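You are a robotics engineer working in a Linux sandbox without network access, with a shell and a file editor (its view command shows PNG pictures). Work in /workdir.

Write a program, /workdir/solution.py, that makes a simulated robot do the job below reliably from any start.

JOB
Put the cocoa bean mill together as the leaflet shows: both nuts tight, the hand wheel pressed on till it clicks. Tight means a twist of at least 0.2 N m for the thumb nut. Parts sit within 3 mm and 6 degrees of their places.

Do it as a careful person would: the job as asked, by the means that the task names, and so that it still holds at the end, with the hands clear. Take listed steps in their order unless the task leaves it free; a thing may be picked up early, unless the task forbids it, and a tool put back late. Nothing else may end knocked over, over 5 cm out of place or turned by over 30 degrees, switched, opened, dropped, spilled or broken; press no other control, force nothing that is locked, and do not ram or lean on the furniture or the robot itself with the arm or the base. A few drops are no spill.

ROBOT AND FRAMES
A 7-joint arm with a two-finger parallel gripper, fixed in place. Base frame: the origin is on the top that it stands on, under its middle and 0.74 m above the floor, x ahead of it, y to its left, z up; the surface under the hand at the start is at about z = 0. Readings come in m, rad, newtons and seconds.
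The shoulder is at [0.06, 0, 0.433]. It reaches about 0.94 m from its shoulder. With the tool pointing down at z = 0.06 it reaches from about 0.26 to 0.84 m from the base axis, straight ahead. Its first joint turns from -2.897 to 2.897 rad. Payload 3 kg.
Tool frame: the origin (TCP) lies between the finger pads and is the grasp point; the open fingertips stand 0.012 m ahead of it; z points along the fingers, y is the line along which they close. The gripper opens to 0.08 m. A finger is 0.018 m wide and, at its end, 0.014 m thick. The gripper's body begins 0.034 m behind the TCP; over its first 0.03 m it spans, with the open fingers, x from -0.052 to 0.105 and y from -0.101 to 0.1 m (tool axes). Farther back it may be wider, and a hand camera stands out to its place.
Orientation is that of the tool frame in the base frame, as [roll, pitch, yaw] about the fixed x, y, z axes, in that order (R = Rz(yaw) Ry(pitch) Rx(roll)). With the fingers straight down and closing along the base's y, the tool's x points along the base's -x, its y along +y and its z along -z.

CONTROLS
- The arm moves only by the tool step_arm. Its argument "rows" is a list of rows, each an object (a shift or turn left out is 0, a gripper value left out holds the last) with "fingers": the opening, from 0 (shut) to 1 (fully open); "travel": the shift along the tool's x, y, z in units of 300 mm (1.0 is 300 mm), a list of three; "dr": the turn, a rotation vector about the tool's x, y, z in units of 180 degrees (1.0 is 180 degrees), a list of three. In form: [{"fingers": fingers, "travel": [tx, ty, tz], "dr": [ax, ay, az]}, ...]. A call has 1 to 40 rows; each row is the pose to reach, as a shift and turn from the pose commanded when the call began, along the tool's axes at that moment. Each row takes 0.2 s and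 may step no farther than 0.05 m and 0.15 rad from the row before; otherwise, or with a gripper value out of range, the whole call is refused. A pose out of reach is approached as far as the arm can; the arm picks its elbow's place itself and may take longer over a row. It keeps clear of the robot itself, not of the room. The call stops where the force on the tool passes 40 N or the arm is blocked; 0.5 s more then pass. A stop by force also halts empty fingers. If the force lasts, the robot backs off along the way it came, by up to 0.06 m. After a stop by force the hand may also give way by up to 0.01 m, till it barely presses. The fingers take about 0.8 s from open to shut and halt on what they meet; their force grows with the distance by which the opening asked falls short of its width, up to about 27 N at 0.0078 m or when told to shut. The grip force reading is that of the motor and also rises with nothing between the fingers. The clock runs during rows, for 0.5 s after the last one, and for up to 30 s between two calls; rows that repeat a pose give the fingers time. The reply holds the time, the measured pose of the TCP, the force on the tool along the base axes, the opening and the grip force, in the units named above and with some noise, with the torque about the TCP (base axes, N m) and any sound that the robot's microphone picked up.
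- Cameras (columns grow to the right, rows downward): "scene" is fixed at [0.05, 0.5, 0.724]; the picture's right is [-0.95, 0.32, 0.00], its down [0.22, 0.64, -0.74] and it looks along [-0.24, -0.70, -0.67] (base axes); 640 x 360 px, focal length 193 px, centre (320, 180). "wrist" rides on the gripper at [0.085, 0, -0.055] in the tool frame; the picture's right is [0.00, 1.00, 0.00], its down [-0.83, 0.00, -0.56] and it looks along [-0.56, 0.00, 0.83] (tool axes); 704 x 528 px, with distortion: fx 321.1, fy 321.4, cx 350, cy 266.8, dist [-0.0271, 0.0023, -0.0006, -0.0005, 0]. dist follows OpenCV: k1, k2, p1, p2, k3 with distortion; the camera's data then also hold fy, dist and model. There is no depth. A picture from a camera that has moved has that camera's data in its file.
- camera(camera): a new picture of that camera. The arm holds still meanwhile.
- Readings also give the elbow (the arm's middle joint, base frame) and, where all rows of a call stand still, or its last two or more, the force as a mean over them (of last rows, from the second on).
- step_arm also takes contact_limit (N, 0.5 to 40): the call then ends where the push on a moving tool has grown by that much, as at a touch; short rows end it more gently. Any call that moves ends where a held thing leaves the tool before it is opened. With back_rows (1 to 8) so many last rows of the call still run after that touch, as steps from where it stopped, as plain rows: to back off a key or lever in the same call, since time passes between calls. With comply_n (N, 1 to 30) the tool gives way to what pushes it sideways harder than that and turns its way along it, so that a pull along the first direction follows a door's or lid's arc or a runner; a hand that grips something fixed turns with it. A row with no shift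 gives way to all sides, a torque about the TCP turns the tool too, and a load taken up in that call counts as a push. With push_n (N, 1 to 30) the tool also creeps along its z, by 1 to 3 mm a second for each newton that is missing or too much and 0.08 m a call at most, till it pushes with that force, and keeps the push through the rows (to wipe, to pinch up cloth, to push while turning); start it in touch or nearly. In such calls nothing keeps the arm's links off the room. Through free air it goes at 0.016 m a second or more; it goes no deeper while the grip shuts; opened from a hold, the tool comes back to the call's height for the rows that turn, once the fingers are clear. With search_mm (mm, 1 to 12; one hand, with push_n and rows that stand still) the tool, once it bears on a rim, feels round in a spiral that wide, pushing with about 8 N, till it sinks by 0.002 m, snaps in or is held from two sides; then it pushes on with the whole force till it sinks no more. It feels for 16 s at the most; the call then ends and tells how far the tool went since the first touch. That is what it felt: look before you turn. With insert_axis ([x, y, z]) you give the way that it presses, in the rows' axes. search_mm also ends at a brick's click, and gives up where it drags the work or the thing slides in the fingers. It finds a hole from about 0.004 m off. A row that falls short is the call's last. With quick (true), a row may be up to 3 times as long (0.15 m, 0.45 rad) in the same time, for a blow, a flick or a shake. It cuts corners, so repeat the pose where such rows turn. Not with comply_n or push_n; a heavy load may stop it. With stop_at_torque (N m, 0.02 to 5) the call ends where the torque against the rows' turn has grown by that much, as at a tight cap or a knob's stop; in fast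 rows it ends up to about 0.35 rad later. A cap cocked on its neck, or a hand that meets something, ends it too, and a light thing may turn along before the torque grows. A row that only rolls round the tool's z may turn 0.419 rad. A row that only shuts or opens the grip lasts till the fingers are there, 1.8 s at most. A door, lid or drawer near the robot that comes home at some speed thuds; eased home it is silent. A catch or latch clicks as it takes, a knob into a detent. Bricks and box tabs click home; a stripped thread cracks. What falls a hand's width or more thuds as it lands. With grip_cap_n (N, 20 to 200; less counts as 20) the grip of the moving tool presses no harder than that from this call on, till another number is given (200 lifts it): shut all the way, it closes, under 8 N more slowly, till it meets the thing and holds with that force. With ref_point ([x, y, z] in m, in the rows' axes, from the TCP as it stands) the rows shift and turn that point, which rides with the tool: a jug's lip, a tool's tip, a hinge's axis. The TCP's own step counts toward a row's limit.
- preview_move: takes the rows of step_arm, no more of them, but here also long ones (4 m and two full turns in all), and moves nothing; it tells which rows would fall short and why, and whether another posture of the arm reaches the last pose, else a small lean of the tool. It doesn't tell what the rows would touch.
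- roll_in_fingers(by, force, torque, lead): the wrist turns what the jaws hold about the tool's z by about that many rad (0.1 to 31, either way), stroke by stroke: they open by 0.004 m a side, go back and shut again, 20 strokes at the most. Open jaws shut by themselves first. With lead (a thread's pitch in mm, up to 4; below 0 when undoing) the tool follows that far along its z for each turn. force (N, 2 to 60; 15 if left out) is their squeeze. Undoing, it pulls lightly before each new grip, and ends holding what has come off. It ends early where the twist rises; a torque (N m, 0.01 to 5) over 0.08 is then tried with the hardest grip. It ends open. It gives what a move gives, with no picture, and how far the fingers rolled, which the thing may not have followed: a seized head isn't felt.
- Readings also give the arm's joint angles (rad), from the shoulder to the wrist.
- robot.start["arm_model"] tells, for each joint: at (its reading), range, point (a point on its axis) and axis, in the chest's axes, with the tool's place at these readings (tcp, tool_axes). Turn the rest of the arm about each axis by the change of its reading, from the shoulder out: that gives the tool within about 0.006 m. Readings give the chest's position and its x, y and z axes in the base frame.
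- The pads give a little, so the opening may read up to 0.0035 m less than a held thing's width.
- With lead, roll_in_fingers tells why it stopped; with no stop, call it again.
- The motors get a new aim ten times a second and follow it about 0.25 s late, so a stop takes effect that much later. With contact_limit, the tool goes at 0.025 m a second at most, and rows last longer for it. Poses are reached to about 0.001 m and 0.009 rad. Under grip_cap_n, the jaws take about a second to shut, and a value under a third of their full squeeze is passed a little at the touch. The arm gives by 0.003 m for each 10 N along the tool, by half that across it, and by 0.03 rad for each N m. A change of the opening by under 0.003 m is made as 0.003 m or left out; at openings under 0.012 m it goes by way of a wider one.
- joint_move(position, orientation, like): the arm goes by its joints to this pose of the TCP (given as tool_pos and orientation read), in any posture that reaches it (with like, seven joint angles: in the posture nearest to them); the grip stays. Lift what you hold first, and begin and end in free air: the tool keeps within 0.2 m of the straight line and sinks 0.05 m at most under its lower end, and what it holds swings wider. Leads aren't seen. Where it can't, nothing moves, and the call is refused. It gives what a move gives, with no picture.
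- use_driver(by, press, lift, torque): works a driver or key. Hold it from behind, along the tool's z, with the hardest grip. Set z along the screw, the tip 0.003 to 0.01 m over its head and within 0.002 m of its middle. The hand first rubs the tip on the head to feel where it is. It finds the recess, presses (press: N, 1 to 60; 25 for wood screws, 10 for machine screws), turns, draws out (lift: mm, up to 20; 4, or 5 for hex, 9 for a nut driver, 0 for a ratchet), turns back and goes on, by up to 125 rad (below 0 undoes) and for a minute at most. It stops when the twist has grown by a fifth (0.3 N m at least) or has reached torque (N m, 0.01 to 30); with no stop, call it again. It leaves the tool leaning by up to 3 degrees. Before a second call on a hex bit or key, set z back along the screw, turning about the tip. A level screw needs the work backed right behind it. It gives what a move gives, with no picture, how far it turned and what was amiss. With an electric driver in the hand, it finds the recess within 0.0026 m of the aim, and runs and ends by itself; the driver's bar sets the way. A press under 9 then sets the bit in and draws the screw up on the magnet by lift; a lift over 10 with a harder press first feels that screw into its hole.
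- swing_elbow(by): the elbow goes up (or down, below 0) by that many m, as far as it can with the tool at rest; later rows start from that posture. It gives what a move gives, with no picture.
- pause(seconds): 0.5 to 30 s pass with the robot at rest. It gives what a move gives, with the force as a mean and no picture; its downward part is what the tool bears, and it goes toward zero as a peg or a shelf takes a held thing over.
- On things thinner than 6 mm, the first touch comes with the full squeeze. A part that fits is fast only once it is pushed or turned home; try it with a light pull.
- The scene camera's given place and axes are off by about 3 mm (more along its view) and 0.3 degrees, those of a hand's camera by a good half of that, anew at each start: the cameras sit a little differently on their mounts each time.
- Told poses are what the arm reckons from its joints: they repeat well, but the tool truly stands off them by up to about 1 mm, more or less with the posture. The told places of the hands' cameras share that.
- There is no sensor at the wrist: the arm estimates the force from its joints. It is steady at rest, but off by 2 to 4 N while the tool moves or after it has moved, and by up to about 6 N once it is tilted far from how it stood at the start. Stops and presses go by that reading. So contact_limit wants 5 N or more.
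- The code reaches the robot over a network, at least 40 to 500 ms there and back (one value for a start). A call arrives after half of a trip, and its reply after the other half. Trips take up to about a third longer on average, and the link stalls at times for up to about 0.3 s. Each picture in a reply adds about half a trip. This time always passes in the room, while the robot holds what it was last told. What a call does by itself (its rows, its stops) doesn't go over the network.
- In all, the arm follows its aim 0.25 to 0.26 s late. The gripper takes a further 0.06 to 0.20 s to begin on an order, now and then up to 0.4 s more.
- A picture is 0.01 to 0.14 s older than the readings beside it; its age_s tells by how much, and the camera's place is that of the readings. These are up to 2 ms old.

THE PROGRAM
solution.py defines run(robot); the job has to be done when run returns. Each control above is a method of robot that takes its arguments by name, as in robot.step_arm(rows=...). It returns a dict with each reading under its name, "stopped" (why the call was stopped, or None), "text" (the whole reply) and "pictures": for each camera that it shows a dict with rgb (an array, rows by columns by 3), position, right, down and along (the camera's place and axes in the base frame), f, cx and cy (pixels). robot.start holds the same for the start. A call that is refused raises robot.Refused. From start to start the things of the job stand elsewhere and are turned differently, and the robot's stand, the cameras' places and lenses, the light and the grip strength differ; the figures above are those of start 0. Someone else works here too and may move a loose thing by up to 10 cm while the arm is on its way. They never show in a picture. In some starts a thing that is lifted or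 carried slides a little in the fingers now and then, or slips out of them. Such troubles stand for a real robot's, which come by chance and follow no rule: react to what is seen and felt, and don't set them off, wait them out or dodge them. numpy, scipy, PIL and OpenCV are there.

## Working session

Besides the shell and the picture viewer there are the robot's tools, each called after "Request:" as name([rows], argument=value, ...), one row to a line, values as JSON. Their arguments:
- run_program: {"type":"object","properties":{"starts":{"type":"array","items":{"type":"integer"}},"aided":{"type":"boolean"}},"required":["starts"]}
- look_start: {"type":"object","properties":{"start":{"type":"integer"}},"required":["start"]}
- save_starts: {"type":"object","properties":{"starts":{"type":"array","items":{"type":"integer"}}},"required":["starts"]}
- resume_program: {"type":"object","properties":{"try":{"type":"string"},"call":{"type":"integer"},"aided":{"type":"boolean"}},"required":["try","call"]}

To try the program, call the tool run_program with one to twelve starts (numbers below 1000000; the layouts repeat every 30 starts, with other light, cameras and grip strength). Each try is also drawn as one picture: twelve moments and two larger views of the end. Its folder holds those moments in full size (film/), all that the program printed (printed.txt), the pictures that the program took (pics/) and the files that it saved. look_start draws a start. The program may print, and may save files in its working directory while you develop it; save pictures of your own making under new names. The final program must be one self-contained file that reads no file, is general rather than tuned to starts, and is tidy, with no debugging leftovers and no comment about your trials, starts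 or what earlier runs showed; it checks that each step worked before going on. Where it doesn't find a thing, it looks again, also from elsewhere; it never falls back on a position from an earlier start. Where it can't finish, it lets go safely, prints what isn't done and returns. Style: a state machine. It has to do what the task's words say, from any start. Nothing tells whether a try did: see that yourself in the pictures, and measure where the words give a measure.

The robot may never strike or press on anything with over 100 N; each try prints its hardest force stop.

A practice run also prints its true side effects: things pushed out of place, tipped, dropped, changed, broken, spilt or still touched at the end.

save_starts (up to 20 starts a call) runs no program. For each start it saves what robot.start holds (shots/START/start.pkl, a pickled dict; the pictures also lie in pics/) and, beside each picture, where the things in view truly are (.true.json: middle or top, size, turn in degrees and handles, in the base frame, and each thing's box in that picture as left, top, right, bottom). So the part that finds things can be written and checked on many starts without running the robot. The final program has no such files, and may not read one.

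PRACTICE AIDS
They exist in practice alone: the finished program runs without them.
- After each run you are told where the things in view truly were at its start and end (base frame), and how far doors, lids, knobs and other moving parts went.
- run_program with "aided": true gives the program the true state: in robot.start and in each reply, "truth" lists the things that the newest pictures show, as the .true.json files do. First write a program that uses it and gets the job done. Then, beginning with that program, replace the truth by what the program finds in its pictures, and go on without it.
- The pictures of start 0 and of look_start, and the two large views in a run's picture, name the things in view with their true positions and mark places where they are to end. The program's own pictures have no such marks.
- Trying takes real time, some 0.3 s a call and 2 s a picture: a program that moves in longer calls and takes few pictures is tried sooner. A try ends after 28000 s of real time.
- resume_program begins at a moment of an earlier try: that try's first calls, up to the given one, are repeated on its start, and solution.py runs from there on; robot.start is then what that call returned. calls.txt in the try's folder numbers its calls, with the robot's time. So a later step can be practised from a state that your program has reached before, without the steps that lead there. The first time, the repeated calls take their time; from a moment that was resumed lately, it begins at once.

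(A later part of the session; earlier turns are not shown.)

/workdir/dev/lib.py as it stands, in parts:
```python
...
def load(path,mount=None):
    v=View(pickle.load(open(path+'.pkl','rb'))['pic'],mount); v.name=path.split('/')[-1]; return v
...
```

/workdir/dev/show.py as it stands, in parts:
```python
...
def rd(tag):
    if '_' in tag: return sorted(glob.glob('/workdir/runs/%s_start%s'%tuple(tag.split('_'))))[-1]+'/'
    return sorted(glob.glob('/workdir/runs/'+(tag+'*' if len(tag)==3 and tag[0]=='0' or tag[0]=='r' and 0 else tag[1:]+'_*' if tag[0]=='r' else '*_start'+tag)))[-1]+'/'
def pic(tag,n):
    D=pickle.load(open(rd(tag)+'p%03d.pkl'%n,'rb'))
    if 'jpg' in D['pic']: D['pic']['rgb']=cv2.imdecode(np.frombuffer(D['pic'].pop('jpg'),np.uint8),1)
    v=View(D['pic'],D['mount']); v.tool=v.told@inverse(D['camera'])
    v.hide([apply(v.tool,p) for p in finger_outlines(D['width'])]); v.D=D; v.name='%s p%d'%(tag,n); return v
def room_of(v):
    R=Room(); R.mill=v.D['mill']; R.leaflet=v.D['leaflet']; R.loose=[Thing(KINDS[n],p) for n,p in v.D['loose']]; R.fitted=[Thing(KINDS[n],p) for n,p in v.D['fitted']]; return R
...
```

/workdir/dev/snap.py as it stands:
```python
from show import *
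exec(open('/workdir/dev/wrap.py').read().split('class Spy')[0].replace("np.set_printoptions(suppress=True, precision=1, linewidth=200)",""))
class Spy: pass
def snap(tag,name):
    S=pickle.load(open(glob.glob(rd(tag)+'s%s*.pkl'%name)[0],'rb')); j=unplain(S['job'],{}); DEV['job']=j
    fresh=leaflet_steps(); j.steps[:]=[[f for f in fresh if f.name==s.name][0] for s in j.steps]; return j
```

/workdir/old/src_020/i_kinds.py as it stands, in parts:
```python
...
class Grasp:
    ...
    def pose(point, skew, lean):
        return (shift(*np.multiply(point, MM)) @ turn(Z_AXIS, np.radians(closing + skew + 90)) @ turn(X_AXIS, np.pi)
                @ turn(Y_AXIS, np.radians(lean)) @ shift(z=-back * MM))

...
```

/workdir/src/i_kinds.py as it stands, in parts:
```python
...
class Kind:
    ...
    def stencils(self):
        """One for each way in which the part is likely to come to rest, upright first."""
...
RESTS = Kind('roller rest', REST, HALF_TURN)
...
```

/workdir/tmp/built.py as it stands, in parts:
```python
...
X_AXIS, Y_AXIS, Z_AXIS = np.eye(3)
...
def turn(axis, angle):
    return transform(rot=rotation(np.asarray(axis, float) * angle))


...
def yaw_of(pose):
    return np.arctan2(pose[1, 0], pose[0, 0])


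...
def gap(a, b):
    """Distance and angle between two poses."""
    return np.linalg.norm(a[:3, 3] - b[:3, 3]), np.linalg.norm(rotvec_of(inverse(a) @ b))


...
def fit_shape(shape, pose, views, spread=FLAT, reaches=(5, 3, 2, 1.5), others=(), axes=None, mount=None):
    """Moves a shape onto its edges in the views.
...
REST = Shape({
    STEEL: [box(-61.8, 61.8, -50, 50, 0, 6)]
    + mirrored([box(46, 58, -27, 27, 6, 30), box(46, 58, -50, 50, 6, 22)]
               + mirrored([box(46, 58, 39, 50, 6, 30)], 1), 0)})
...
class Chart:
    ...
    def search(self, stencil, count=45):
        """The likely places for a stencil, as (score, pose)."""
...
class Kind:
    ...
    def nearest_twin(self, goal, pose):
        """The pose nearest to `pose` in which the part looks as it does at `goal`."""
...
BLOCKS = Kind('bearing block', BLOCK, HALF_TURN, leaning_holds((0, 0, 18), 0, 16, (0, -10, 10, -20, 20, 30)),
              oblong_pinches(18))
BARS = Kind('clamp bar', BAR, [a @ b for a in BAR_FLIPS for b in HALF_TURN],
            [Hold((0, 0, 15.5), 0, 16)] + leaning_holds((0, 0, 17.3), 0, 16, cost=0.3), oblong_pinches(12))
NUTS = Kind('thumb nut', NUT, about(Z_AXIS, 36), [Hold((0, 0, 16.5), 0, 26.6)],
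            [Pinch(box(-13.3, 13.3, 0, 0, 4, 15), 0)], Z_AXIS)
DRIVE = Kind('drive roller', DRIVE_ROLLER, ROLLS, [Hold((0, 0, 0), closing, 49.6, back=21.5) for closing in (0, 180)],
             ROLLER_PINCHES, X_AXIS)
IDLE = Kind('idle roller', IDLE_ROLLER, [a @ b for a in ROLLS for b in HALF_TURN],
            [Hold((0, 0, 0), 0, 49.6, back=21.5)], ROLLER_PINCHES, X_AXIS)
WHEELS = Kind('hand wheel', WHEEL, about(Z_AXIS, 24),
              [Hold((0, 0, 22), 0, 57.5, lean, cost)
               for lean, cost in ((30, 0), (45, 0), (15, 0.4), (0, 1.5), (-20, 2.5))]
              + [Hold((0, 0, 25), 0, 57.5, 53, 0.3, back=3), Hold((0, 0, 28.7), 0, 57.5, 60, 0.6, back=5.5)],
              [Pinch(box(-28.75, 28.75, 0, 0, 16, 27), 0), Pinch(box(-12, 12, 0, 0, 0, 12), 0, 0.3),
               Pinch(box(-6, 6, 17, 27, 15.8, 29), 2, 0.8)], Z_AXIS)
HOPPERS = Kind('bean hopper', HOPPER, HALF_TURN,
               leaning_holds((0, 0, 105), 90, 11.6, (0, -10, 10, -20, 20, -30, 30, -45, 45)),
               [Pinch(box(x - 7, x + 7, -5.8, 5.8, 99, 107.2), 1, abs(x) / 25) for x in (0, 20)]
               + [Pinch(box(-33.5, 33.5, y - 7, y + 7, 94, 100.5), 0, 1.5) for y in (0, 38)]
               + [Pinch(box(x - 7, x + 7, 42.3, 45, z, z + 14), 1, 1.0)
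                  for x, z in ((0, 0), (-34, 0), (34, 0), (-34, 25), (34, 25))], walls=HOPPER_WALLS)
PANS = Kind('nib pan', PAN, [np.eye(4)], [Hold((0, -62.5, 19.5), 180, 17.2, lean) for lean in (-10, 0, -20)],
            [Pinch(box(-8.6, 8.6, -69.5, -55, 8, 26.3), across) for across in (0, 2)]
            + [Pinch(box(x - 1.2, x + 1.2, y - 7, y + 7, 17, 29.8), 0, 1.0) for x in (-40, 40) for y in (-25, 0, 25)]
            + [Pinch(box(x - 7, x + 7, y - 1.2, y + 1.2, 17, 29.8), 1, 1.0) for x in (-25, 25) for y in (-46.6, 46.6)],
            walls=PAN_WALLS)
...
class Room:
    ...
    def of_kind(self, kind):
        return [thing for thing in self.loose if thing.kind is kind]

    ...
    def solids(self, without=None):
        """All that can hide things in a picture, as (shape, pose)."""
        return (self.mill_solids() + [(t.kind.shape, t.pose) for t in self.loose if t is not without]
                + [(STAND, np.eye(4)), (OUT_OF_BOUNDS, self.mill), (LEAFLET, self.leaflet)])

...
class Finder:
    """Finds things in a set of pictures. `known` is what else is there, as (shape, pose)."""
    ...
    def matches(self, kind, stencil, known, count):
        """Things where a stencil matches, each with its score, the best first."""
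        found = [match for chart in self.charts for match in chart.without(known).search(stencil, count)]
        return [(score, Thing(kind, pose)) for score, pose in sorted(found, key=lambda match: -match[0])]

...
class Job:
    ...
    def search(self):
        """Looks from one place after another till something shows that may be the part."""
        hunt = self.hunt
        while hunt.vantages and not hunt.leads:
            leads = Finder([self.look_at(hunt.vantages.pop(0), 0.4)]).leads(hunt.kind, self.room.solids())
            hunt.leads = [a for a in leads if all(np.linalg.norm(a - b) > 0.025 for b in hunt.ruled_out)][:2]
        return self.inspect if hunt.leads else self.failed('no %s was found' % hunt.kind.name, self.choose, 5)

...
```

View /workdir/tmp/a.png

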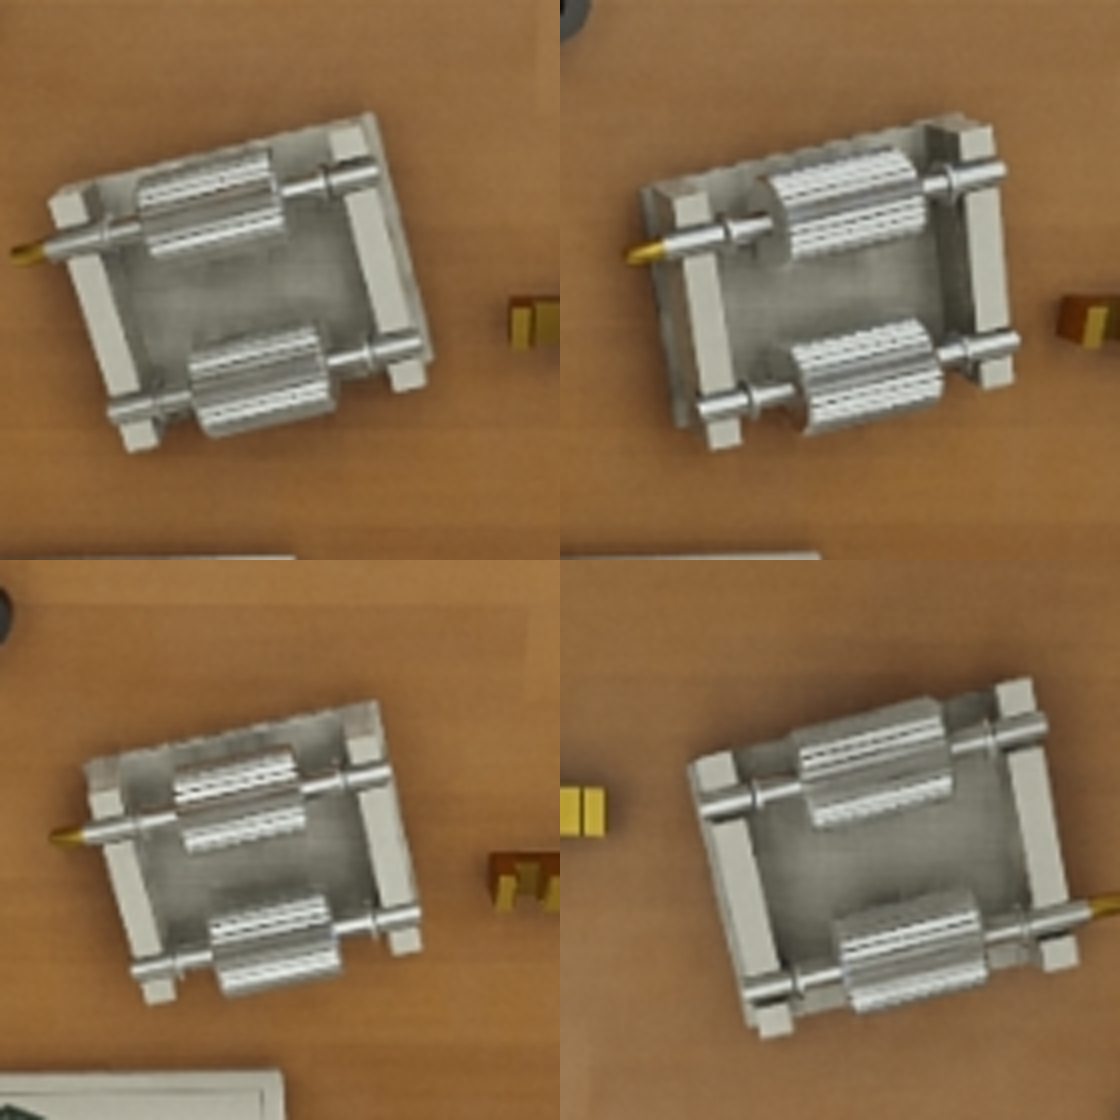

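```bash
cd /workdir/dev && export OMP_NUM_THREADS=1 OPENBLAS_NUM_THREADS=1 && cat > rest2.py <<'EOF'
from snap import *
tag=sys.argv[1]; 
j=snap(tag,'036_choose'); room=j.room
rest=room.of_kind(RESTS)[0].pose
print(rest[:3,3], np.degrees(yaw_of(rest)))
room.loose=[]
V=[pic(tag,n) for n in (6,7,8)]; F=Finder(V)
for s,t in F.matches(RESTS,RESTS.stencils[0],room.solids(),45)[:8]:
    out=[]
    for q in (0,np.pi/2):
        f=fit_shape(REST,t.pose@turn(Z_AXIS,q),V,reaches=(3,2,2),others=room.solids())
        out.append((round(f.score,2),f.samples))
    print(round(s,2),np.round(t.pose[:3,3],3),np.round(np.degrees(yaw_of(t.pose))),out)
EOF
python3 rest2.py 029_133; cat ../src/i_kinds.py
```

```text
[0.3596 0.6193 0.    ] 12.710749875904193
0.75 [0.361 0.619 0.   ] 12.0 [(np.float64(0.4), 908), (np.float64(0.36), 916)]
0.75 [0.21  0.035 0.   ] 55.0 [(np.float64(0.29), 671), (np.float64(0.28), 679)]
0.73 [0.207 0.047 0.   ] 53.0 [(np.float64(0.28), 678), (np.float64(0.32), 663)]
0.72 [0.354 0.605 0.   ] 104.0 [(np.float64(0.78), 928), (np.float64(0.27), 927)]
0.69 [0.219 0.048 0.   ] 54.0 [(np.float64(0.21), 699), (np.float64(0.24), 706)]
0.67 [0.212 0.059 0.   ] 143.0 [(np.float64(0.29), 691), (np.float64(0.17), 689)]
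0.64 [0.209 0.023 0.   ] 143.0 [(np.float64(0.2), 655), (np.float64(0.2), 584)]
0.64 [0.457 0.015 0.   ] 105.0 [(np.float64(0.17), 679), (np.float64(0.21), 648)]
# --------------------------------------------------------------------------
# The kinds of parts, how each is held, and the leaflet's steps
# --------------------------------------------------------------------------

TABLE_GAP = 0.002
LEANS = np.radians(np.arange(-75, 76, 5))

# The room left beside each open finger, and what it costs to make do with that.
SLACKS = ((0.006, 0.0), (0.003, 0.6))


def pointing_down(lean):
    """The tool's attitude as it shuts along y and leans about that line. A lean above 0 raises the camera."""
    return turn(X_AXIS, np.pi) @ turn(Y_AXIS, lean)


def leaning(poses):
    """How far tools lean from pointing straight down, in rad."""
    return np.arccos(np.clip(-poses[..., 2, 2], -1, 1))


class Grasps:
    """Grasps of a part where it lies, all at one opening.

    `works` are the tool's poses and `lies` the part's, as the twin that each grasp is told for. `helds` are the part's
    poses in the tool's axes once the fingers have shut.
    """

    def __init__(self, works, lies, helds, costs, width, opening):
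        self.works, self.lies, self.helds, self.costs = works, lies, helds, costs
        self.width, self.opening = width, opening


class Hold:
    """A way to hold a part for fitting it, told for the part upright: point, width and `back` in mm, angles in degrees.

    The fingers shut either side of the point along a level line; `back` draws the tool back along its own axis.
    """

    def __init__(self, point, closing, width, lean=0, cost=0.0, back=0.0):
        self.tool = (shift(*np.multiply(point, MM)) @ turn(Z_AXIS, np.radians(closing + 90))
                     @ pointing_down(np.radians(lean)) @ shift(z=-back * MM))
        self.held, self.width, self.cost = inverse(self.tool), width * MM, cost

    def grasps(self, kind, pose):
        works = pose @ kind.twins @ self.tool
        works = works[(leaning(works) < 1.35) & (np.abs(works[:, 2, 1]) < 0.3)]
        helds, costs = np.tile(self.held, (len(works), 1, 1)), self.cost + 1.2 * leaning(works)
        return [Grasps(works, works @ self.held, helds, costs + extra, self.width, self.width + 2 * slack)
                for slack, extra in SLACKS if len(works)]


class Pinch:
    """Two opposite faces that serve for moving a part on the table however it lies, as the box between them (mm)."""

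    TOOLS = np.array([pointing_down(lean) @ shift(x, 0, z)
                      for lean, x, z in itertools.product(LEANS, (0, -0.005, 0.005), (0, -0.005, -0.009))])

    def __init__(self, solid, across, cost=0.0):
        low, high = solid.min(0) * MM, solid.max(0) * MM
        self.axis, self.width, self.middle, self.cost = np.eye(3)[across], (high - low)[across], (low + high) / 2, cost
        patch = np.array(list(itertools.product(*np.linspace(low, high, 7).T)))
        self.patch = patch[patch[:, across] == low[across]]

    def frames(self, kind, pose):
        """Axes between the faces with y across them and z upward, each with the part's pose as that twin."""
        twins = pose @ kind.twins
        slopes = np.abs(twins[:, 2, :3] @ self.axis)
        frames = {}
        for twin, sign in itertools.product(twins[slopes < min(0.35, slopes.min() + 0.05)], (1, -1)):
            y = sign * twin[:3, :3] @ self.axis
            x = unit(np.cross(y, Z_AXIS))
            frame = transform(apply(twin, self.middle), np.c_[x, y, np.cross(x, y)])
            frames[tuple(np.round(frame.ravel(), 4) + 0.0)] = frame, twin
        return np.reshape(list(frames.values()), (-1, 2, 1, 4, 4)).transpose(1, 0, 2, 3, 4)

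    def grasps(self, kind, pose, aside):
        """Fingers that shut at a skew to the faces, or `aside` of their middle, draw the part into line."""
        frames, twins = self.frames(kind, pose)
        square = (frames @ self.TOOLS).reshape(-1, 4, 4)
        lies = np.repeat(twins, len(self.TOOLS), 1).reshape(-1, 4, 4)
        back = np.linalg.inv(lies)
        skews = np.radians((0, -15, 15, -30, 30) if kind.axis is None else (0,))
        for skew, (slack, extra) in itertools.product(skews if len(frames) else (), SLACKS):
            opening = self.width / np.cos(skew) + 0.018 * np.tan(abs(skew)) + 2 * (slack + abs(aside))
            if opening > WIDEST:
                continue
            body = gripper(opening)
            works = (frames @ turn(Z_AXIS, skew) @ shift(y=aside) @ self.TOOLS).reshape(-1, 4, 4)
            lifts = np.maximum(0, TABLE_GAP - body.lowest(works))[:, None] * Z_AXIS
            works, helds = displaced(works, lifts), np.linalg.inv(back @ displaced(square, lifts))
            x, _, z = (helds[:, :3, :3] @ self.patch.T + helds[:, :3, 3:]).transpose(1, 0, 2)
            cover = np.mean((np.abs(x) < 0.0078) & (z > -0.007) & (z < 0.0108), 1)
            good = cover > 0.25
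            if good.any():
                good[good] = kind.walls.clearance(body, back[good] @ works[good]) > MM
            if good.any():
                costs = (self.cost + extra + 1.7 * abs(skew) + 2 * (1 - cover) + 2 * leaning(works)
                         + 20 * np.linalg.norm(helds[:, :3, :3] @ self.middle + helds[:, :3, 3], axis=1))
                yield Grasps(works[good], lies[good], helds[good], costs[good], self.width, opening)


def about(axis, count):
    return [turn(axis, 2 * np.pi * i / count) for i in range(count)]


class Kind:
    """`twins` are the turns that leave a part as it looks, and `axis` is the one about which it is round."""

    def __init__(self, name, shape, twins, holds=(), pinches=(), axis=None, walls=None):
        self.name, self.shape, self.twins, self.axis = name, shape, np.array(twins), axis
        self.holds, self.pinches = sorted(holds, key=lambda hold: hold.cost), pinches
        self.walls = shape.boxes if walls is None else walls
        hull = ConvexHull(shape.corners - shape.centre)
        planes = np.unique(np.round(hull.equations, 6), axis=0)
        self.tips, self.faces = shape.corners[hull.vertices], planes[:, :3] / -planes[:, 3:]

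    def settled(self, ups):
        """What points up once the part has toppled from attitudes in which the given directions of it point up.

        It falls on to the face that the plumb line from its centre passes through, again and again.
        """
        following = np.argmax(self.faces @ self.faces.T, 1)
        for _ in range(3):
            following = following[following]
        return -unit(self.faces)[following[np.argmin(ups @ self.faces.T, -1)]]

    def tilt(self, ups):
        """How far the part is from upright when the given directions of it point up."""
        return np.arccos(np.clip(np.max(ups @ self.twins[:, 2, :3].T, -1), -1, 1))

    def at_rest(self, pose):
        """The pose in which the part ends on the table when it is let go at a pose."""
        rot = pose[:3, :3]
        lie = righting(rot @ self.settled(rot[2])) @ transform(rot=rot) @ shift(*-self.shape.centre)
        return shift(*apply(pose, self.shape.centre)[:2], -apply(lie, self.tips)[:, 2].min()) @ lie

    def stencil_for(self, up):
        lie = righting(up) @ shift(*-self.shape.centre)
        alike = np.sum(self.twins[:, :3, :3] @ up @ up > 0.999) if self.axis is None else 1
        turns = 0.0 if self.axis is not None and abs(self.axis @ up) > 0.99 else 2 * np.pi / alike
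        return Stencil(self.shape, shift(z=-apply(lie, self.tips)[:, 2].min()) @ lie, turns)

    def stencils(self):
        """One for each way in which the part is likely to come to rest, upright first."""
        ends = self.settled(unit(np.random.default_rng(0).normal(size=(2000, 3))))
        if self.axis is Z_AXIS:
            ends = np.c_[np.zeros(len(ends)), np.hypot(ends[:, 0], ends[:, 1]), ends[:, 2]]
        ups, up = [], Z_AXIS
        while len(ends):
            alike = np.max(ends @ (self.twins[:, :3, :3] @ up).T, 1) > 0.997
            if not ups or alike.sum() > 25:
                ups.append(up)
            ends = ends[~alike]
            up = ends[0] if len(ends) else None
        return [self.stencil_for(up) for up in ups]

    def nearest_twin(self, goal, pose):
        """The pose nearest to `pose` in which the part looks as it does at `goal`."""
        twins = goal @ self.twins
        best = twins[np.argmax(np.einsum('nab,ab->n', twins[:, :3, :3], pose[:3, :3]))]
        if self.axis is not None:
            best = best @ turn(self.axis, rotvec_of(inverse(best) @ pose) @ self.axis)
        return best


def oblong_pinches(height):
    """For a bearing block or a clamp bar."""
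    return ([Pinch(box(-8, 8, -8, 8, 0, height), across) for across in (0, 2)]
            + [Pinch(box(-7, 7, -33, 33, 0, min(height, 15)), 1), Pinch(box(-8, 8, 20, 33, 0, height), 0, 0.8),
               Pinch(box(-8, 8, 26, 33, 0, height), 2, 0.8)])


def leaning_holds(point, closing, width, leans=(-10, 10, -20, 20, 30), cost=0.0):
    return [Hold(point, closing, width, lean, cost + 0.02 * abs(lean)) for lean in leans]


HALF_TURN = about(Z_AXIS, 2)
ROLLS = about(X_AXIS, 72)
BAR_FLIPS = [shift(z=0.006) @ flip @ shift(z=-0.006) for flip in about(X_AXIS, 2)]
ROLLER_PINCHES = [Pinch(box(-8, 8, -17.8, 17.8, -2, 2), 1)]

BLOCKS = Kind('bearing block', BLOCK, HALF_TURN, leaning_holds((0, 0, 18), 0, 16, (0, -10, 10, -20, 20, 30)),
              oblong_pinches(18))
BARS = Kind('clamp bar', BAR, [a @ b for a in BAR_FLIPS for b in HALF_TURN],
            [Hold((0, 0, 15.5), 0, 16)] + leaning_holds((0, 0, 17.3), 0, 16, cost=0.3), oblong_pinches(12))
NUTS = Kind('thumb nut', NUT, about(Z_AXIS, 36), [Hold((0, 0, 16.5), 0, 26.6)],
            [Pinch(box(-13.3, 13.3, 0, 0, 4, 15), 0)], Z_AXIS)
DRIVE = Kind('drive roller', DRIVE_ROLLER, ROLLS, [Hold((0, 0, 0), closing, 49.6, back=21.5) for closing in (0, 180)],
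             ROLLER_PINCHES, X_AXIS)
IDLE = Kind('idle roller', IDLE_ROLLER, [a @ b for a in ROLLS for b in HALF_TURN],
            [Hold((0, 0, 0), 0, 49.6, back=21.5)], ROLLER_PINCHES, X_AXIS)
WHEELS = Kind('hand wheel', WHEEL, about(Z_AXIS, 24),
              [Hold((0, 0, 22), 0, 57.5, lean, cost)
               for lean, cost in ((30, 0), (45, 0), (15, 0.4), (0, 1.5), (-20, 2.5))]
              + [Hold((0, 0, 25), 0, 57.5, 53, 0.3, back=3), Hold((0, 0, 28.7), 0, 57.5, 60, 0.6, back=5.5)],
              [Pinch(box(-28.75, 28.75, 0, 0, 16, 27), 0), Pinch(box(-12, 12, 0, 0, 0, 12), 0, 0.3),
               Pinch(box(-6, 6, 17, 27, 15.8, 29), 2, 0.8)], Z_AXIS)
HOPPERS = Kind('bean hopper', HOPPER, HALF_TURN,
               leaning_holds((0, 0, 105), 90, 11.6, (0, -10, 10, -20, 20, -30, 30, -45, 45)),
               [Pinch(box(x - 7, x + 7, -5.8, 5.8, 99, 107.2), 1, abs(x) / 25) for x in (0, 20)]
               + [Pinch(box(-33.5, 33.5, y - 7, y + 7, 94, 100.5), 0, 1.5) for y in (0, 38)]
               + [Pinch(box(x - 7, x + 7, 42.3, 45, z, z + 14), 1, 1.0)
                  for x, z in ((0, 0), (-34, 0), (34, 0), (-34, 25), (34, 25))], walls=HOPPER_WALLS)
PANS = Kind('nib pan', PAN, [np.eye(4)], [Hold((0, -62.5, 19.5), 180, 17.2, lean) for lean in (-10, 0, -20)],
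            [Pinch(box(-8.6, 8.6, -69.5, -55, 8, 26.3), across) for across in (0, 2)]
            + [Pinch(box(x - 1.2, x + 1.2, y - 7, y + 7, 17, 29.8), 0, 1.0) for x in (-40, 40) for y in (-25, 0, 25)]
            + [Pinch(box(x - 7, x + 7, y - 1.2, y + 1.2, 17, 29.8), 1, 1.0) for x in (-25, 25) for y in (-46.6, 46.6)],
            walls=PAN_WALLS)
RESTS = Kind('roller rest', REST, HALF_TURN)
MILLS = Kind('frame', FRAME, HALF_TURN)


class Step:
    """A part and its seat in the mill's axes (mm).

    The part goes in against `way`, carried `raised` over its seat. It first meets the mill `entry` out from the
    seat. The fingers bring it up to `short` from there, or `slack` more. `aiming` and `securing` name the states
    that come before and after that.
    """

    def __init__(self, name, kind, seat, way, entry, short=0, slack=3, raised=0, rot=None,
                 aiming='line_up', securing='release'):
        self.name, self.kind, self.way, self.aiming, self.securing = name, kind, way, aiming, securing
        self.entry, self.short, self.slack = entry * MM, short * MM, slack * MM
        self.seat = transform(np.multiply(seat, MM), rot)
        self.aim = shift(z=raised * MM) @ self.seat
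        self.tries = self.faint_looks = 0


def leaflet_steps():
    def on_studs(name, kind, level, **options):
        return [Step('%s %s' % (side, name), kind, (x, 0, level), Z_AXIS, STUD_TOP - level, **options)
                for side, x in (('left', -STUD_X), ('right', STUD_X))]

    return (on_studs('bearing block', BLOCKS, WALL_TOP, slack=20)
            + [Step('drive roller', DRIVE, (0, -ROLLER_Y, ROLLER_Z), Z_AXIS, 12),
               Step('idle roller', IDLE, (0, ROLLER_Y, ROLLER_Z), Z_AXIS, 12)]
            + on_studs('clamp bar', BARS, WALL_TOP + 18, slack=14)
            + on_studs('thumb nut', NUTS, WALL_TOP + 30, short=8, securing='tighten')
            + [Step('hand wheel', WHEELS, (64, -ROLLER_Y, ROLLER_Z), X_AXIS, 17, slack=20, securing='press_on',
                    rot=rotation(Y_AXIS * np.pi / 2)),
               Step('bean hopper', HOPPERS, (0, 0, 44), Z_AXIS, 43),
               Step('nib pan', PANS, (0, 1, 5.6), -Y_AXIS, 106, short=58, slack=6, raised=2.5,
                    aiming='level', securing='leave_halfway')])
```

```bash
cd /workdir && ls -d runs/*/ | wc -l; for d in runs/*/; do if [ -f $d/p008.pkl ] && grep -q "^   loose" $d/log.txt; then echo -n "$(basename $d) "; fi; done; echo; df -h /workdir | tail -1; ls runs/029_start133 | head -30; ls dev
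```

```text
132
021_start60 021_start61 021_start62 021_start63 021_start64 021_start65 021_start66 021_start67 021_start68 021_start69 021_start70 021_start71 022_start70 022_start72 022_start73 022_start74 022_start75 022_start76 022_start77 022_start78 022_start79 022_start80 022_start81 022_start82 025_start100 025_start83 025_start84 025_start85 025_start86 025_start87 025_start88 025_start89 025_start90 025_start91 025_start92 025_start93 027_start101 027_start103 027_start113 027_start114 027_start115 027_start116 027_start117 027_start118 027_start119 027_start120 027_start121 027_start122 029_start123 029_start124 029_start125 029_start126 029_start127 029_start128 029_start129 029_start130 029_start131 029_start132 029_start133 029_start134 
/dev/vda        252G  6.4G   75G   8% /
calls.txt
film
film.png
fits.pkl
log.txt
p001.pkl
p002.pkl
p003.pkl
p004.pkl
p005.pkl
p006.pkl
p007.pkl
p008.pkl
p009.pkl
p010.pkl
p011.pkl
p012.pkl
p013.pkl
p014.pkl
p015.pkl
p016.pkl
p017.pkl
p018.pkl
p019.pkl
p020.pkl
p021.pkl
p022.pkl
p023.pkl
p024.pkl
p025.pkl
blk.py
build.py
cal0.py
col.py
det1.py
det2.py
det3.py
det4.py
ed.py
events.py
exp2.py
exp3.py
explib.py
fit_frame.py
fit_parts.py
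fit_parts2.py
hard.py
ident.py
kin.py
lay2.py
lay3.py
layouts.py
lib.py
meas.py
mont.py
negs.py
o2.py
o3.py
plan1.py
plan2.py
plan3.py
plot.py
rest1.py
rest2.py
seats.py
show.py
snap.py
survey.py
t1.py
t101.py
t103.py
t2.py
t3.py
t4.py
tilt.py
wrap.py
x1.pygrep: runs/014_start12//log.txt: No such file or directory
```

```bash
cd /workdir && cat dev/wrap.py; cat dev/lib.py
```

```text
# ======================= development wrapper =======================
import pickle, time, traceback, io, base64, zlib
np.set_printoptions(suppress=True, precision=1, linewidth=200)
DEV = dict(n=0, calls=0, job=None, pic=None, truth=None, clock=0, inner=0, t0=time.time())
OPTS = globals().get('OPTS', {})
ALL_KINDS = [v for v in list(globals().values()) if isinstance(v, Kind)]
def rel(T):
    job = DEV['job']; M = job.room.mill if job.room.mill is not None else np.eye(4)
    P = inverse(M) @ T
    return '%s' % (P[:3, 3] * 1000)
def plain(o, memo):
    """job state as plain data"""
    if isinstance(o, Kind): return ('K', o.name)
    if isinstance(o, (View, Spy)): return ('V', None)
    if isinstance(o, np.ndarray): return ('A', o.tolist())
    if isinstance(o, np.generic): return ('V', o.item())
    if isinstance(o, (list, tuple)): return ('L', [plain(x, memo) for x in o])
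    if isinstance(o, dict): return ('D', {k: plain(x, memo) for k, x in o.items()})
    if hasattr(o, '__dict__'):
        if id(o) in memo: return ('R', id(o))
        memo[id(o)] = 1
        return ('O', id(o), type(o).__name__, {k: plain(v, memo) for k, v in o.__dict__.items()})
    return ('V', o)
def unplain(d, memo):
    t = d[0]
    if t == 'K': return [k for k in ALL_KINDS if k.name == d[1]][0]
    if t == 'V': return d[1]
    if t == 'A': return np.array(d[1])
    if t == 'L': return [unplain(x, memo) for x in d[1]]
    if t == 'D': return {k: unplain(x, memo) for k, x in d[1].items()}
    if t == 'R': return memo[d[1]]
    o = memo[d[1]] = object.__new__(globals()[d[2]])
    for k, v in d[3].items(): o.__dict__[k] = unplain(v, memo)
    return o
class Spy:
    def __init__(s, robot): s.r = robot; s.Refused = robot.Refused; s.start = robot.start
    def __getattr__(s, k):
        f = getattr(s.r, k)
        def g(**kw):
            DEV['calls'] += 1
            if time.time() - DEV['t0'] > OPTS.get('limit', 1900) or DEV['calls'] > 1100: raise KeyboardInterrupt('dev limit')
            try: r = f(**kw)
            except s.Refused as e:
                DEV['calls'] -= 1; print('   REFUSED', k, str(e)[:200]); raise
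            if k == 'camera':
                DEV['n'] += 1; DEV['pic'] = dict(r['pictures']['wrist']); DEV['truth'] = r.get('truth')
                job = DEV['job']
                D = dict(DEV['pic']); D['jpg'] = cv2.imencode('.png', D.pop('rgb'))[1].tobytes()
                pickle.dump(dict(pic=D, truth=DEV['truth'], width=job.arm.width, mount=job.arm.mount, camera=job.arm.camera, mill=job.room.mill, held=job.held, q=job.arm.q, site=job.site,
                                 loose=[(t.kind.name, t.pose) for t in job.room.loose], fitted=[(t.kind.name, t.pose) for t in job.room.fitted], leaflet=job.room.leaflet,
                                 thing=None if job.thing is None else (job.thing.kind.name, job.thing.pose)), open('p%03d.pkl' % DEV['n'], 'wb'))
            elif 'tool_pos' in r:
                DEV['clock'] = r['clock']
                T = transform(r['tool_pos'])
                extra = {a: (np.round(b, 3).tolist()) for a, b in kw.items() if a not in ('rows', 'position', 'orientation', 'like', 'seconds')}
                txt = ' | '.join(l for l in r['text'].split('\n') if not l.startswith(('clock', 'tool_pos', 'orientation', 'wrist_force', 'moment', 'grip_', 'joint angles', 'elbow', 'chest', 'mean force', 'joints allow', 'stops so far')) and l.strip())
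                DEV['stops'] = ([l for l in r['text'].split('\n') if l.startswith('stops so far')] or [''])[0]; txt = txt.replace('the force on the tool changed by as much as was asked', 'TOUCH').split('; the commanded')[0] + (' ' + DEV['stops'] if 'passed its limit' in txt else '')
                if OPTS.get('verbose') or extra or txt:
                    print('   #%d %s %s -> %s F%s w%.1f %s' % (DEV['calls'], k, extra or '', rel(T), np.array(r['wrist_force']), r['grip_width'] * 1000, txt[:600]))
                if OPTS.get('keys') and k != 'step_arm' and k != 'joint_move' and k != 'pause': print({a: b for a, b in r.items() if a not in ('text', 'pictures', 'truth')})
            return r
        return g
def logged(f, seek):
    def g(shape, pose, *a, **kw):
        DEV['inner'] += 1
        try: fit = f(shape, pose, *a, **kw)
        finally: DEV['inner'] -= 1
        who = traceback.extract_stack(limit=2)[0].name
        if not DEV['inner'] and who not in ('upright', 'on_rest', 'identify', '<listcomp>') and DEV['job'] is not None:
            name = [k.name for k in ALL_KINDS if k.shape is shape][0]
            pickle.dump((DEV['n'], name, fit.pose, who), open('fits.pkl', 'ab'))
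            d = inverse(DEV['job'].arm.pose) if who == 'see_held' else inverse(DEV['job'].room.mill)
            a_, b_ = d @ pose, d @ fit.pose
            print('   p%03d %s %.2f n%d at %s moved %s rot %s' % (DEV['n'], who, fit.score, fit.samples, b_[:3, 3] * 1000, (b_[:3, 3] - a_[:3, 3]) * 1000, np.degrees(rotvec_of(b_ @ inverse(a_)))))
        return fit
    return g
fit_shape, search_shape = logged(fit_shape, 0), logged(search_shape, 1)
def run(robot):
    if OPTS.get('snap'):
        snap = pickle.loads(zlib.decompress(base64.b64decode(OPTS['snap'])))
        job = DEV['job'] = unplain(snap['job'], {}); job.arm.robot = Spy(robot); DEV['calls'] = snap['calls']; DEV['n'] = snap['n']
        fresh = leaflet_steps()
        if OPTS.get('renote'): job.arm.held_width = None; job.arm.note(robot.start)
        for k, v in OPTS.get('defaults', {}).items(): job.__dict__.setdefault(k, v)
        job.steps[:] = [[f for f in fresh if f.name == s.name][0] for s in job.steps]
        state = getattr(job, OPTS.get('state') or snap['state'])
    else:
        job = DEV['job'] = Job(Spy(robot)); state = job.find_mill
    t0 = DEV['t0'] = time.time()
    import sys
    out, log = sys.stdout, open('log.txt', 'w')
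    notes = []
    sys.stdout = log
    try:
        while state is not None:
            line = '[%s] %s t=%.0f #%d real %.0f %s' % (state.__name__, job.steps[0].name if job.steps else '', DEV['clock'], DEV['calls'], time.time() - t0, job.trouble)
            print(line, flush=True)
            if job.trouble: notes.append(line)
            pickle.dump(dict(job=plain(job, {}), calls=DEV['calls'], n=DEV['n'], state=state.__name__), open('s%03d_%s.pkl' % (DEV['calls'], state.__name__), 'wb'))
            job.trouble = job.trouble if state.__name__ == 'give_up' else ''
            if time.time() - t0 > OPTS.get('limit', 1900): break
            if OPTS.get('until') and job.steps and OPTS['until'] in (job.steps[0].name, state.__name__): break
            was = state.__name__
            state = job.advance(state)
            if was in ('insert', 'press_on') and job.held is not None: print('   depth left %.1f' % (job.depth_left() / MM))
            if was == 'choose' and state is not None and state.__name__ == 'approach':
                p = job.plan; print('   plan %s at %s tilt %.0f w%.0f o%.0f lean %.0f cost %.1f -> %s %s lean %.0f cost %.1f' % (p.thing.kind.name, rel(p.thing.pose), np.degrees(p.thing.kind.tilt(p.thing.pose[2, :3])), p.width / MM, p.opening / MM, np.degrees(leaning(p.take.work)), p.take.cost, 'mill' if p.to_mill else 'PARK', rel(p.put.work), np.degrees(leaning(p.put.work)), p.put.cost))
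            if was == 'inspect' and state.__name__ == 'choose':
                t = job.room.loose[-1]; print('   found %s at %s up %s' % (t.kind.name, rel(transform(t.middle)), np.round(t.pose[2, :3], 2).tolist())); pickle.dump((DEV['n'], t.kind.name, t.pose, 'inspect'), open('fits.pkl', 'ab'))
            if was == 'search': print('   leads', [rel(transform(p)) for p in job.hunt.leads])
            if was == 'survey': print('   loose', [(t.kind.name, rel(t.pose)) for t in job.room.loose])
    except (Exception, KeyboardInterrupt):
        notes.append(traceback.format_exc()[-1200:]); print(traceback.format_exc())
    finally:
        sys.stdout = out; log.close()
    print('\n'.join(notes[-12:] + [line]))
import glob, pickle, json, os, sys
_src=''.join(open(f).read() for f in sorted(glob.glob('/workdir/src/*.py')))
open('/workdir/tmp/built.py','w').write(_src)
exec(compile(_src,'/workdir/tmp/built.py','exec'))
np.set_printoptions(suppress=True,precision=4,linewidth=170)
def load(path,mount=None):
    v=View(pickle.load(open(path+'.pkl','rb'))['pic'],mount); v.name=path.split('/')[-1]; return v
def fingers_mask(v):
    m=np.ones((528,704),np.uint8)
    cv2.fillPoly(m,[np.array([[0,528],[0,470],[160,345],[228,345],[242,400],[220,445],[150,528]]),np.array([[704,528],[704,470],[540,345],[472,345],[458,400],[480,445],[550,528]]),np.array([[0,505],[704,505],[704,528],[0,528]])],0)
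    v.free=m>0
def overlay(v,items,size=600,pad=25,gain=0.75,center=None):
    E=[]
    for sh,T in items:
        e=Edges(sh,T,v,[o for o in items if o[0] is not sh or o[1] is not T],step=1.5); e.place(T); E.append(e.pixels)
    P=np.vstack(E)
    if len(P)==0: P=np.array([[0,0],[704,528.]])
    Q=E[0] if len(E[0]) else P
    c=(Q.min(0)+Q.max(0))/2; h=(Q.max(0)-Q.min(0)).max()/2+pad; s=size/(2*h)
    M=np.array([[s,0,size/2-s*c[0]],[0,s,size/2-s*c[1]]])
    im=cv2.warpAffine((255*(v.rgb[...,::-1]/255.)**gain).astype(np.uint8),M,(size,size),flags=cv2.INTER_CUBIC)
    for p in P@M[:,:2].T+M[:,2]: cv2.circle(im,(int(p[0]*16),int(p[1]*16)),12,(255,0,255),-1,cv2.LINE_AA,4)
    cv2.putText(im,getattr(v,'name',''),(3,14),0,0.5,(0,255,255),1)
    return im
def grid(ims,n,out='/workdir/tmp/a.png'):
    ims=list(ims)
    while len(ims)%n: ims.append(ims[0]*0)
    cv2.imwrite(out,np.vstack([np.hstack(ims[i:i+n]) for i in range(0,len(ims),n)]))
def dimfit(build,dims,free,T,views,mount=None,fitmount=False,posefree=(0,1,5),reaches=(5,4,3,2,2,1.5,1.5),others=(),verbose=True):
    """build(dims)->(solids,lines)"""
    mount=np.zeros(6) if mount is None else mount.copy(); dims=dict(dims)
    for reach in reaches:
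        for v in views: v.remount(mount)
        so,li=build(dims); sh=Shape({STEEL:so},li); E=[Edges(sh,T,v,others) for v in views]; E=[e for e in E if len(e.points)]
        for e in E: e.measure(T,reach)
        def res(x):
            d=dict(dims); 
            for k,dx in zip(free,x[12:]): d[k]+=dx*1000
            so,li=build(d); C=np.vstack(list(so)+list(li))*MM; out=[]
            for e in E:
                e.points=C[e.ends[:,0]]+e.share[:,None]*(C[e.ends[:,1]]-C[e.ends[:,0]])
                out.append(e.misses(inverse(e.view.told@twist(mount+x[6:12]))@T@twist(x[:6])))
            return np.concatenate(out)
        n=12+len(free); act=list(posefree)+(list(range(6,12)) if fitmount else [])+list(range(12,n))
        x=np.zeros(n); r0=res(x); J=np.stack([(res(np.eye(n)[i]*1e-5)-r0)/1e-5 for i in act],1)
        st=np.concatenate([e.strength for e in E]); dx=np.zeros(len(act))
        for it in range(8):
            r=r0+J@dx; w=st/(1+(r/(reach*0.25))**2)**2
            H=J.T@(J*w[:,None])+np.eye(len(act))*2e5*np.array([1 if (i<3 or 6<=i<9 or i>=12) else 0.002 for i in act])
            dx=-np.linalg.solve(H,J.T@(w*r0))
        x[act]=dx; T=T@twist(x[:6]); mount+=x[6:12]
        for k,d in zip(free,x[12:]): dims[k]+=d*1000
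    for v in views: v.remount(mount)
    if verbose: print('inl %.2f rms %.2f'%(np.mean((abs(r)<0.7)*st),np.sqrt(np.sum(w*r*r)/w.sum())),'pose',T[:3,3],np.degrees(rotvec_of(T)),'mount',mount[:3]*1000,np.degrees(mount[3:]),{k:round(float(dims[k]),2) for k in free})
    return dims,T,mount
def rundir(s): 
    return sorted(glob.glob('/workdir/runs/01[0-3]_start%d'%s))[-1]+'/'
def loadv(path,mount=None):
    D=pickle.load(open(path,'rb')); v=View(D['pic'],mount); v.name=path.split('/')[-2][4:]+' '+path.split('/')[-1][:-4]
    v.hide([apply(D['pose'],p) for p in finger_outlines(D['width'])]); v.D=D; return v
def truth_of(s):
    T={}
    lists=[pickle.load(open(f,'rb'))['truth'] for f in glob.glob(rundir(s)+'[sc]?.pkl')]+[json.load(open(f))['things'] for f in glob.glob('/workdir/shots/%d/pics/*.true.json'%s)]
    for L in lists:
        for t in L: T[(t['name'],round(t['centre'][0],2),round(t['centre'][1],2))]=t
    return list(T.values())
```

```bash
cd /workdir/dev && export OMP_NUM_THREADS=1 OPENBLAS_NUM_THREADS=1 && cat > cands.py <<'EOF'
from snap import *
import re,time
from multiprocessing import Pool
def tags():
    out=[]
    for d in sorted(glob.glob('/workdir/runs/*/')):
        if os.path.exists(d+'p008.pkl') and os.path.exists(d+'log.txt') and '\n   loose' in open(d+'log.txt').read():
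            a,b=d.split('/')[-2].split('_start'); out.append(a+'_'+b)
    return out
def survey_of(tag):
    log=open(rd(tag)+'log.txt').read()
    a=int(re.search(r'\[survey\].*#(\d+)',log).group(1)); b=int(re.search(r'\[choose\].*#(\d+)',log).group(1))
    n0=pickle.load(open(rd(tag)+'s%03d_survey.pkl'%a,'rb'))['n']; n1=pickle.load(open(rd(tag)+'s%03d_choose.pkl'%b,'rb'))['n']
    return n0,n1,room_of(pic(tag,n1+1))
def one(tag):
    n0,n1,ref=survey_of(tag)
    V=[pic(tag,n) for n in range(n0+1,n0+4)]; F=Finder(V)
    room=room_of(V[0]); out=[]
    for kind in (RESTS,DRIVE,IDLE,HOPPERS,PANS,WHEELS,BLOCKS,BARS,NUTS):
        if kind not in (DRIVE,IDLE):
            for s,t in F.matches(kind,kind.stencils[0],room.solids(),45)[:14]:
                f=fit_shape(kind.shape,t.pose,V,reaches=(3,2,2),others=room.solids())
                g=[gap(kind.nearest_twin(r.pose,f.pose),f.pose) for r in ref.of_kind(kind)]
                i=int(np.argmin([x[0] for x in g])) if g else -1
                out.append((tag,n1-n0,kind.name,s,f.score,f.samples,i,g[i] if g else (9,9),f.pose))
        room.loose+=ref.of_kind(kind)
    return out
if __name__=='__main__':
    with Pool(2) as P: R=sum(P.map(one,tags(),1),[])
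    pickle.dump(R,open('/workdir/tmp/cands.pkl','wb'))
EOF
time python3 cands.py
```

```text
real	2m8.789s
user	3m53.273s
sys	0m1.784s
```

```bash
cd /workdir/dev && cat > cands2.py <<'EOF'
import pickle,numpy as np,cv2
R=pickle.load(open('/workdir/tmp/cands.pkl','rb'))
kinds=list(dict.fromkeys(r[2] for r in R)); ims=[]
print('two rounds:',sorted({r[0] for r in R if r[1]>3}))
for k in kinds:
    im=np.full((400,400,3),255,np.uint8)
    for x in np.arange(0.5,1.21,0.1): cv2.line(im,(int((x-.5)/.7*400),0),(int((x-.5)/.7*400),400),(220,220,220))
    for y in np.arange(0,1.01,0.1): cv2.line(im,(0,int(400-y*400)),(400,int(400-y*400)),(220,220,220))
    for r in R:
        if r[2]!=k or (r[0]=='029_133' and k=='roller rest'): continue
        ok=r[7][0]<0.004 and r[7][1]<0.1
        near=r[7][0]<0.03
        cv2.circle(im,(int((r[3]-.5)/.7*400),int(400-r[4]*400)),2,(0,160,0) if ok else (255,0,0) if near else (0,0,255),-1)
    cv2.putText(im,k,(3,14),0,0.5,(0,0,0),1); cv2.line(im,(int(.22/.7*400),0),(int(.22/.7*400),400),(0,0,0)); ims.append(im)
ims.append(ims[0]*0)
cv2.imwrite('/workdir/tmp/a.png',np.vstack([np.hstack(ims[:4]),np.hstack(ims[4:8])]))
EOF
python3 cands2.py
```

```text
two rounds: ['021_60', '021_61', '021_62', '021_69', '021_70', '021_71', '027_101', '029_131', '029_133']
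```

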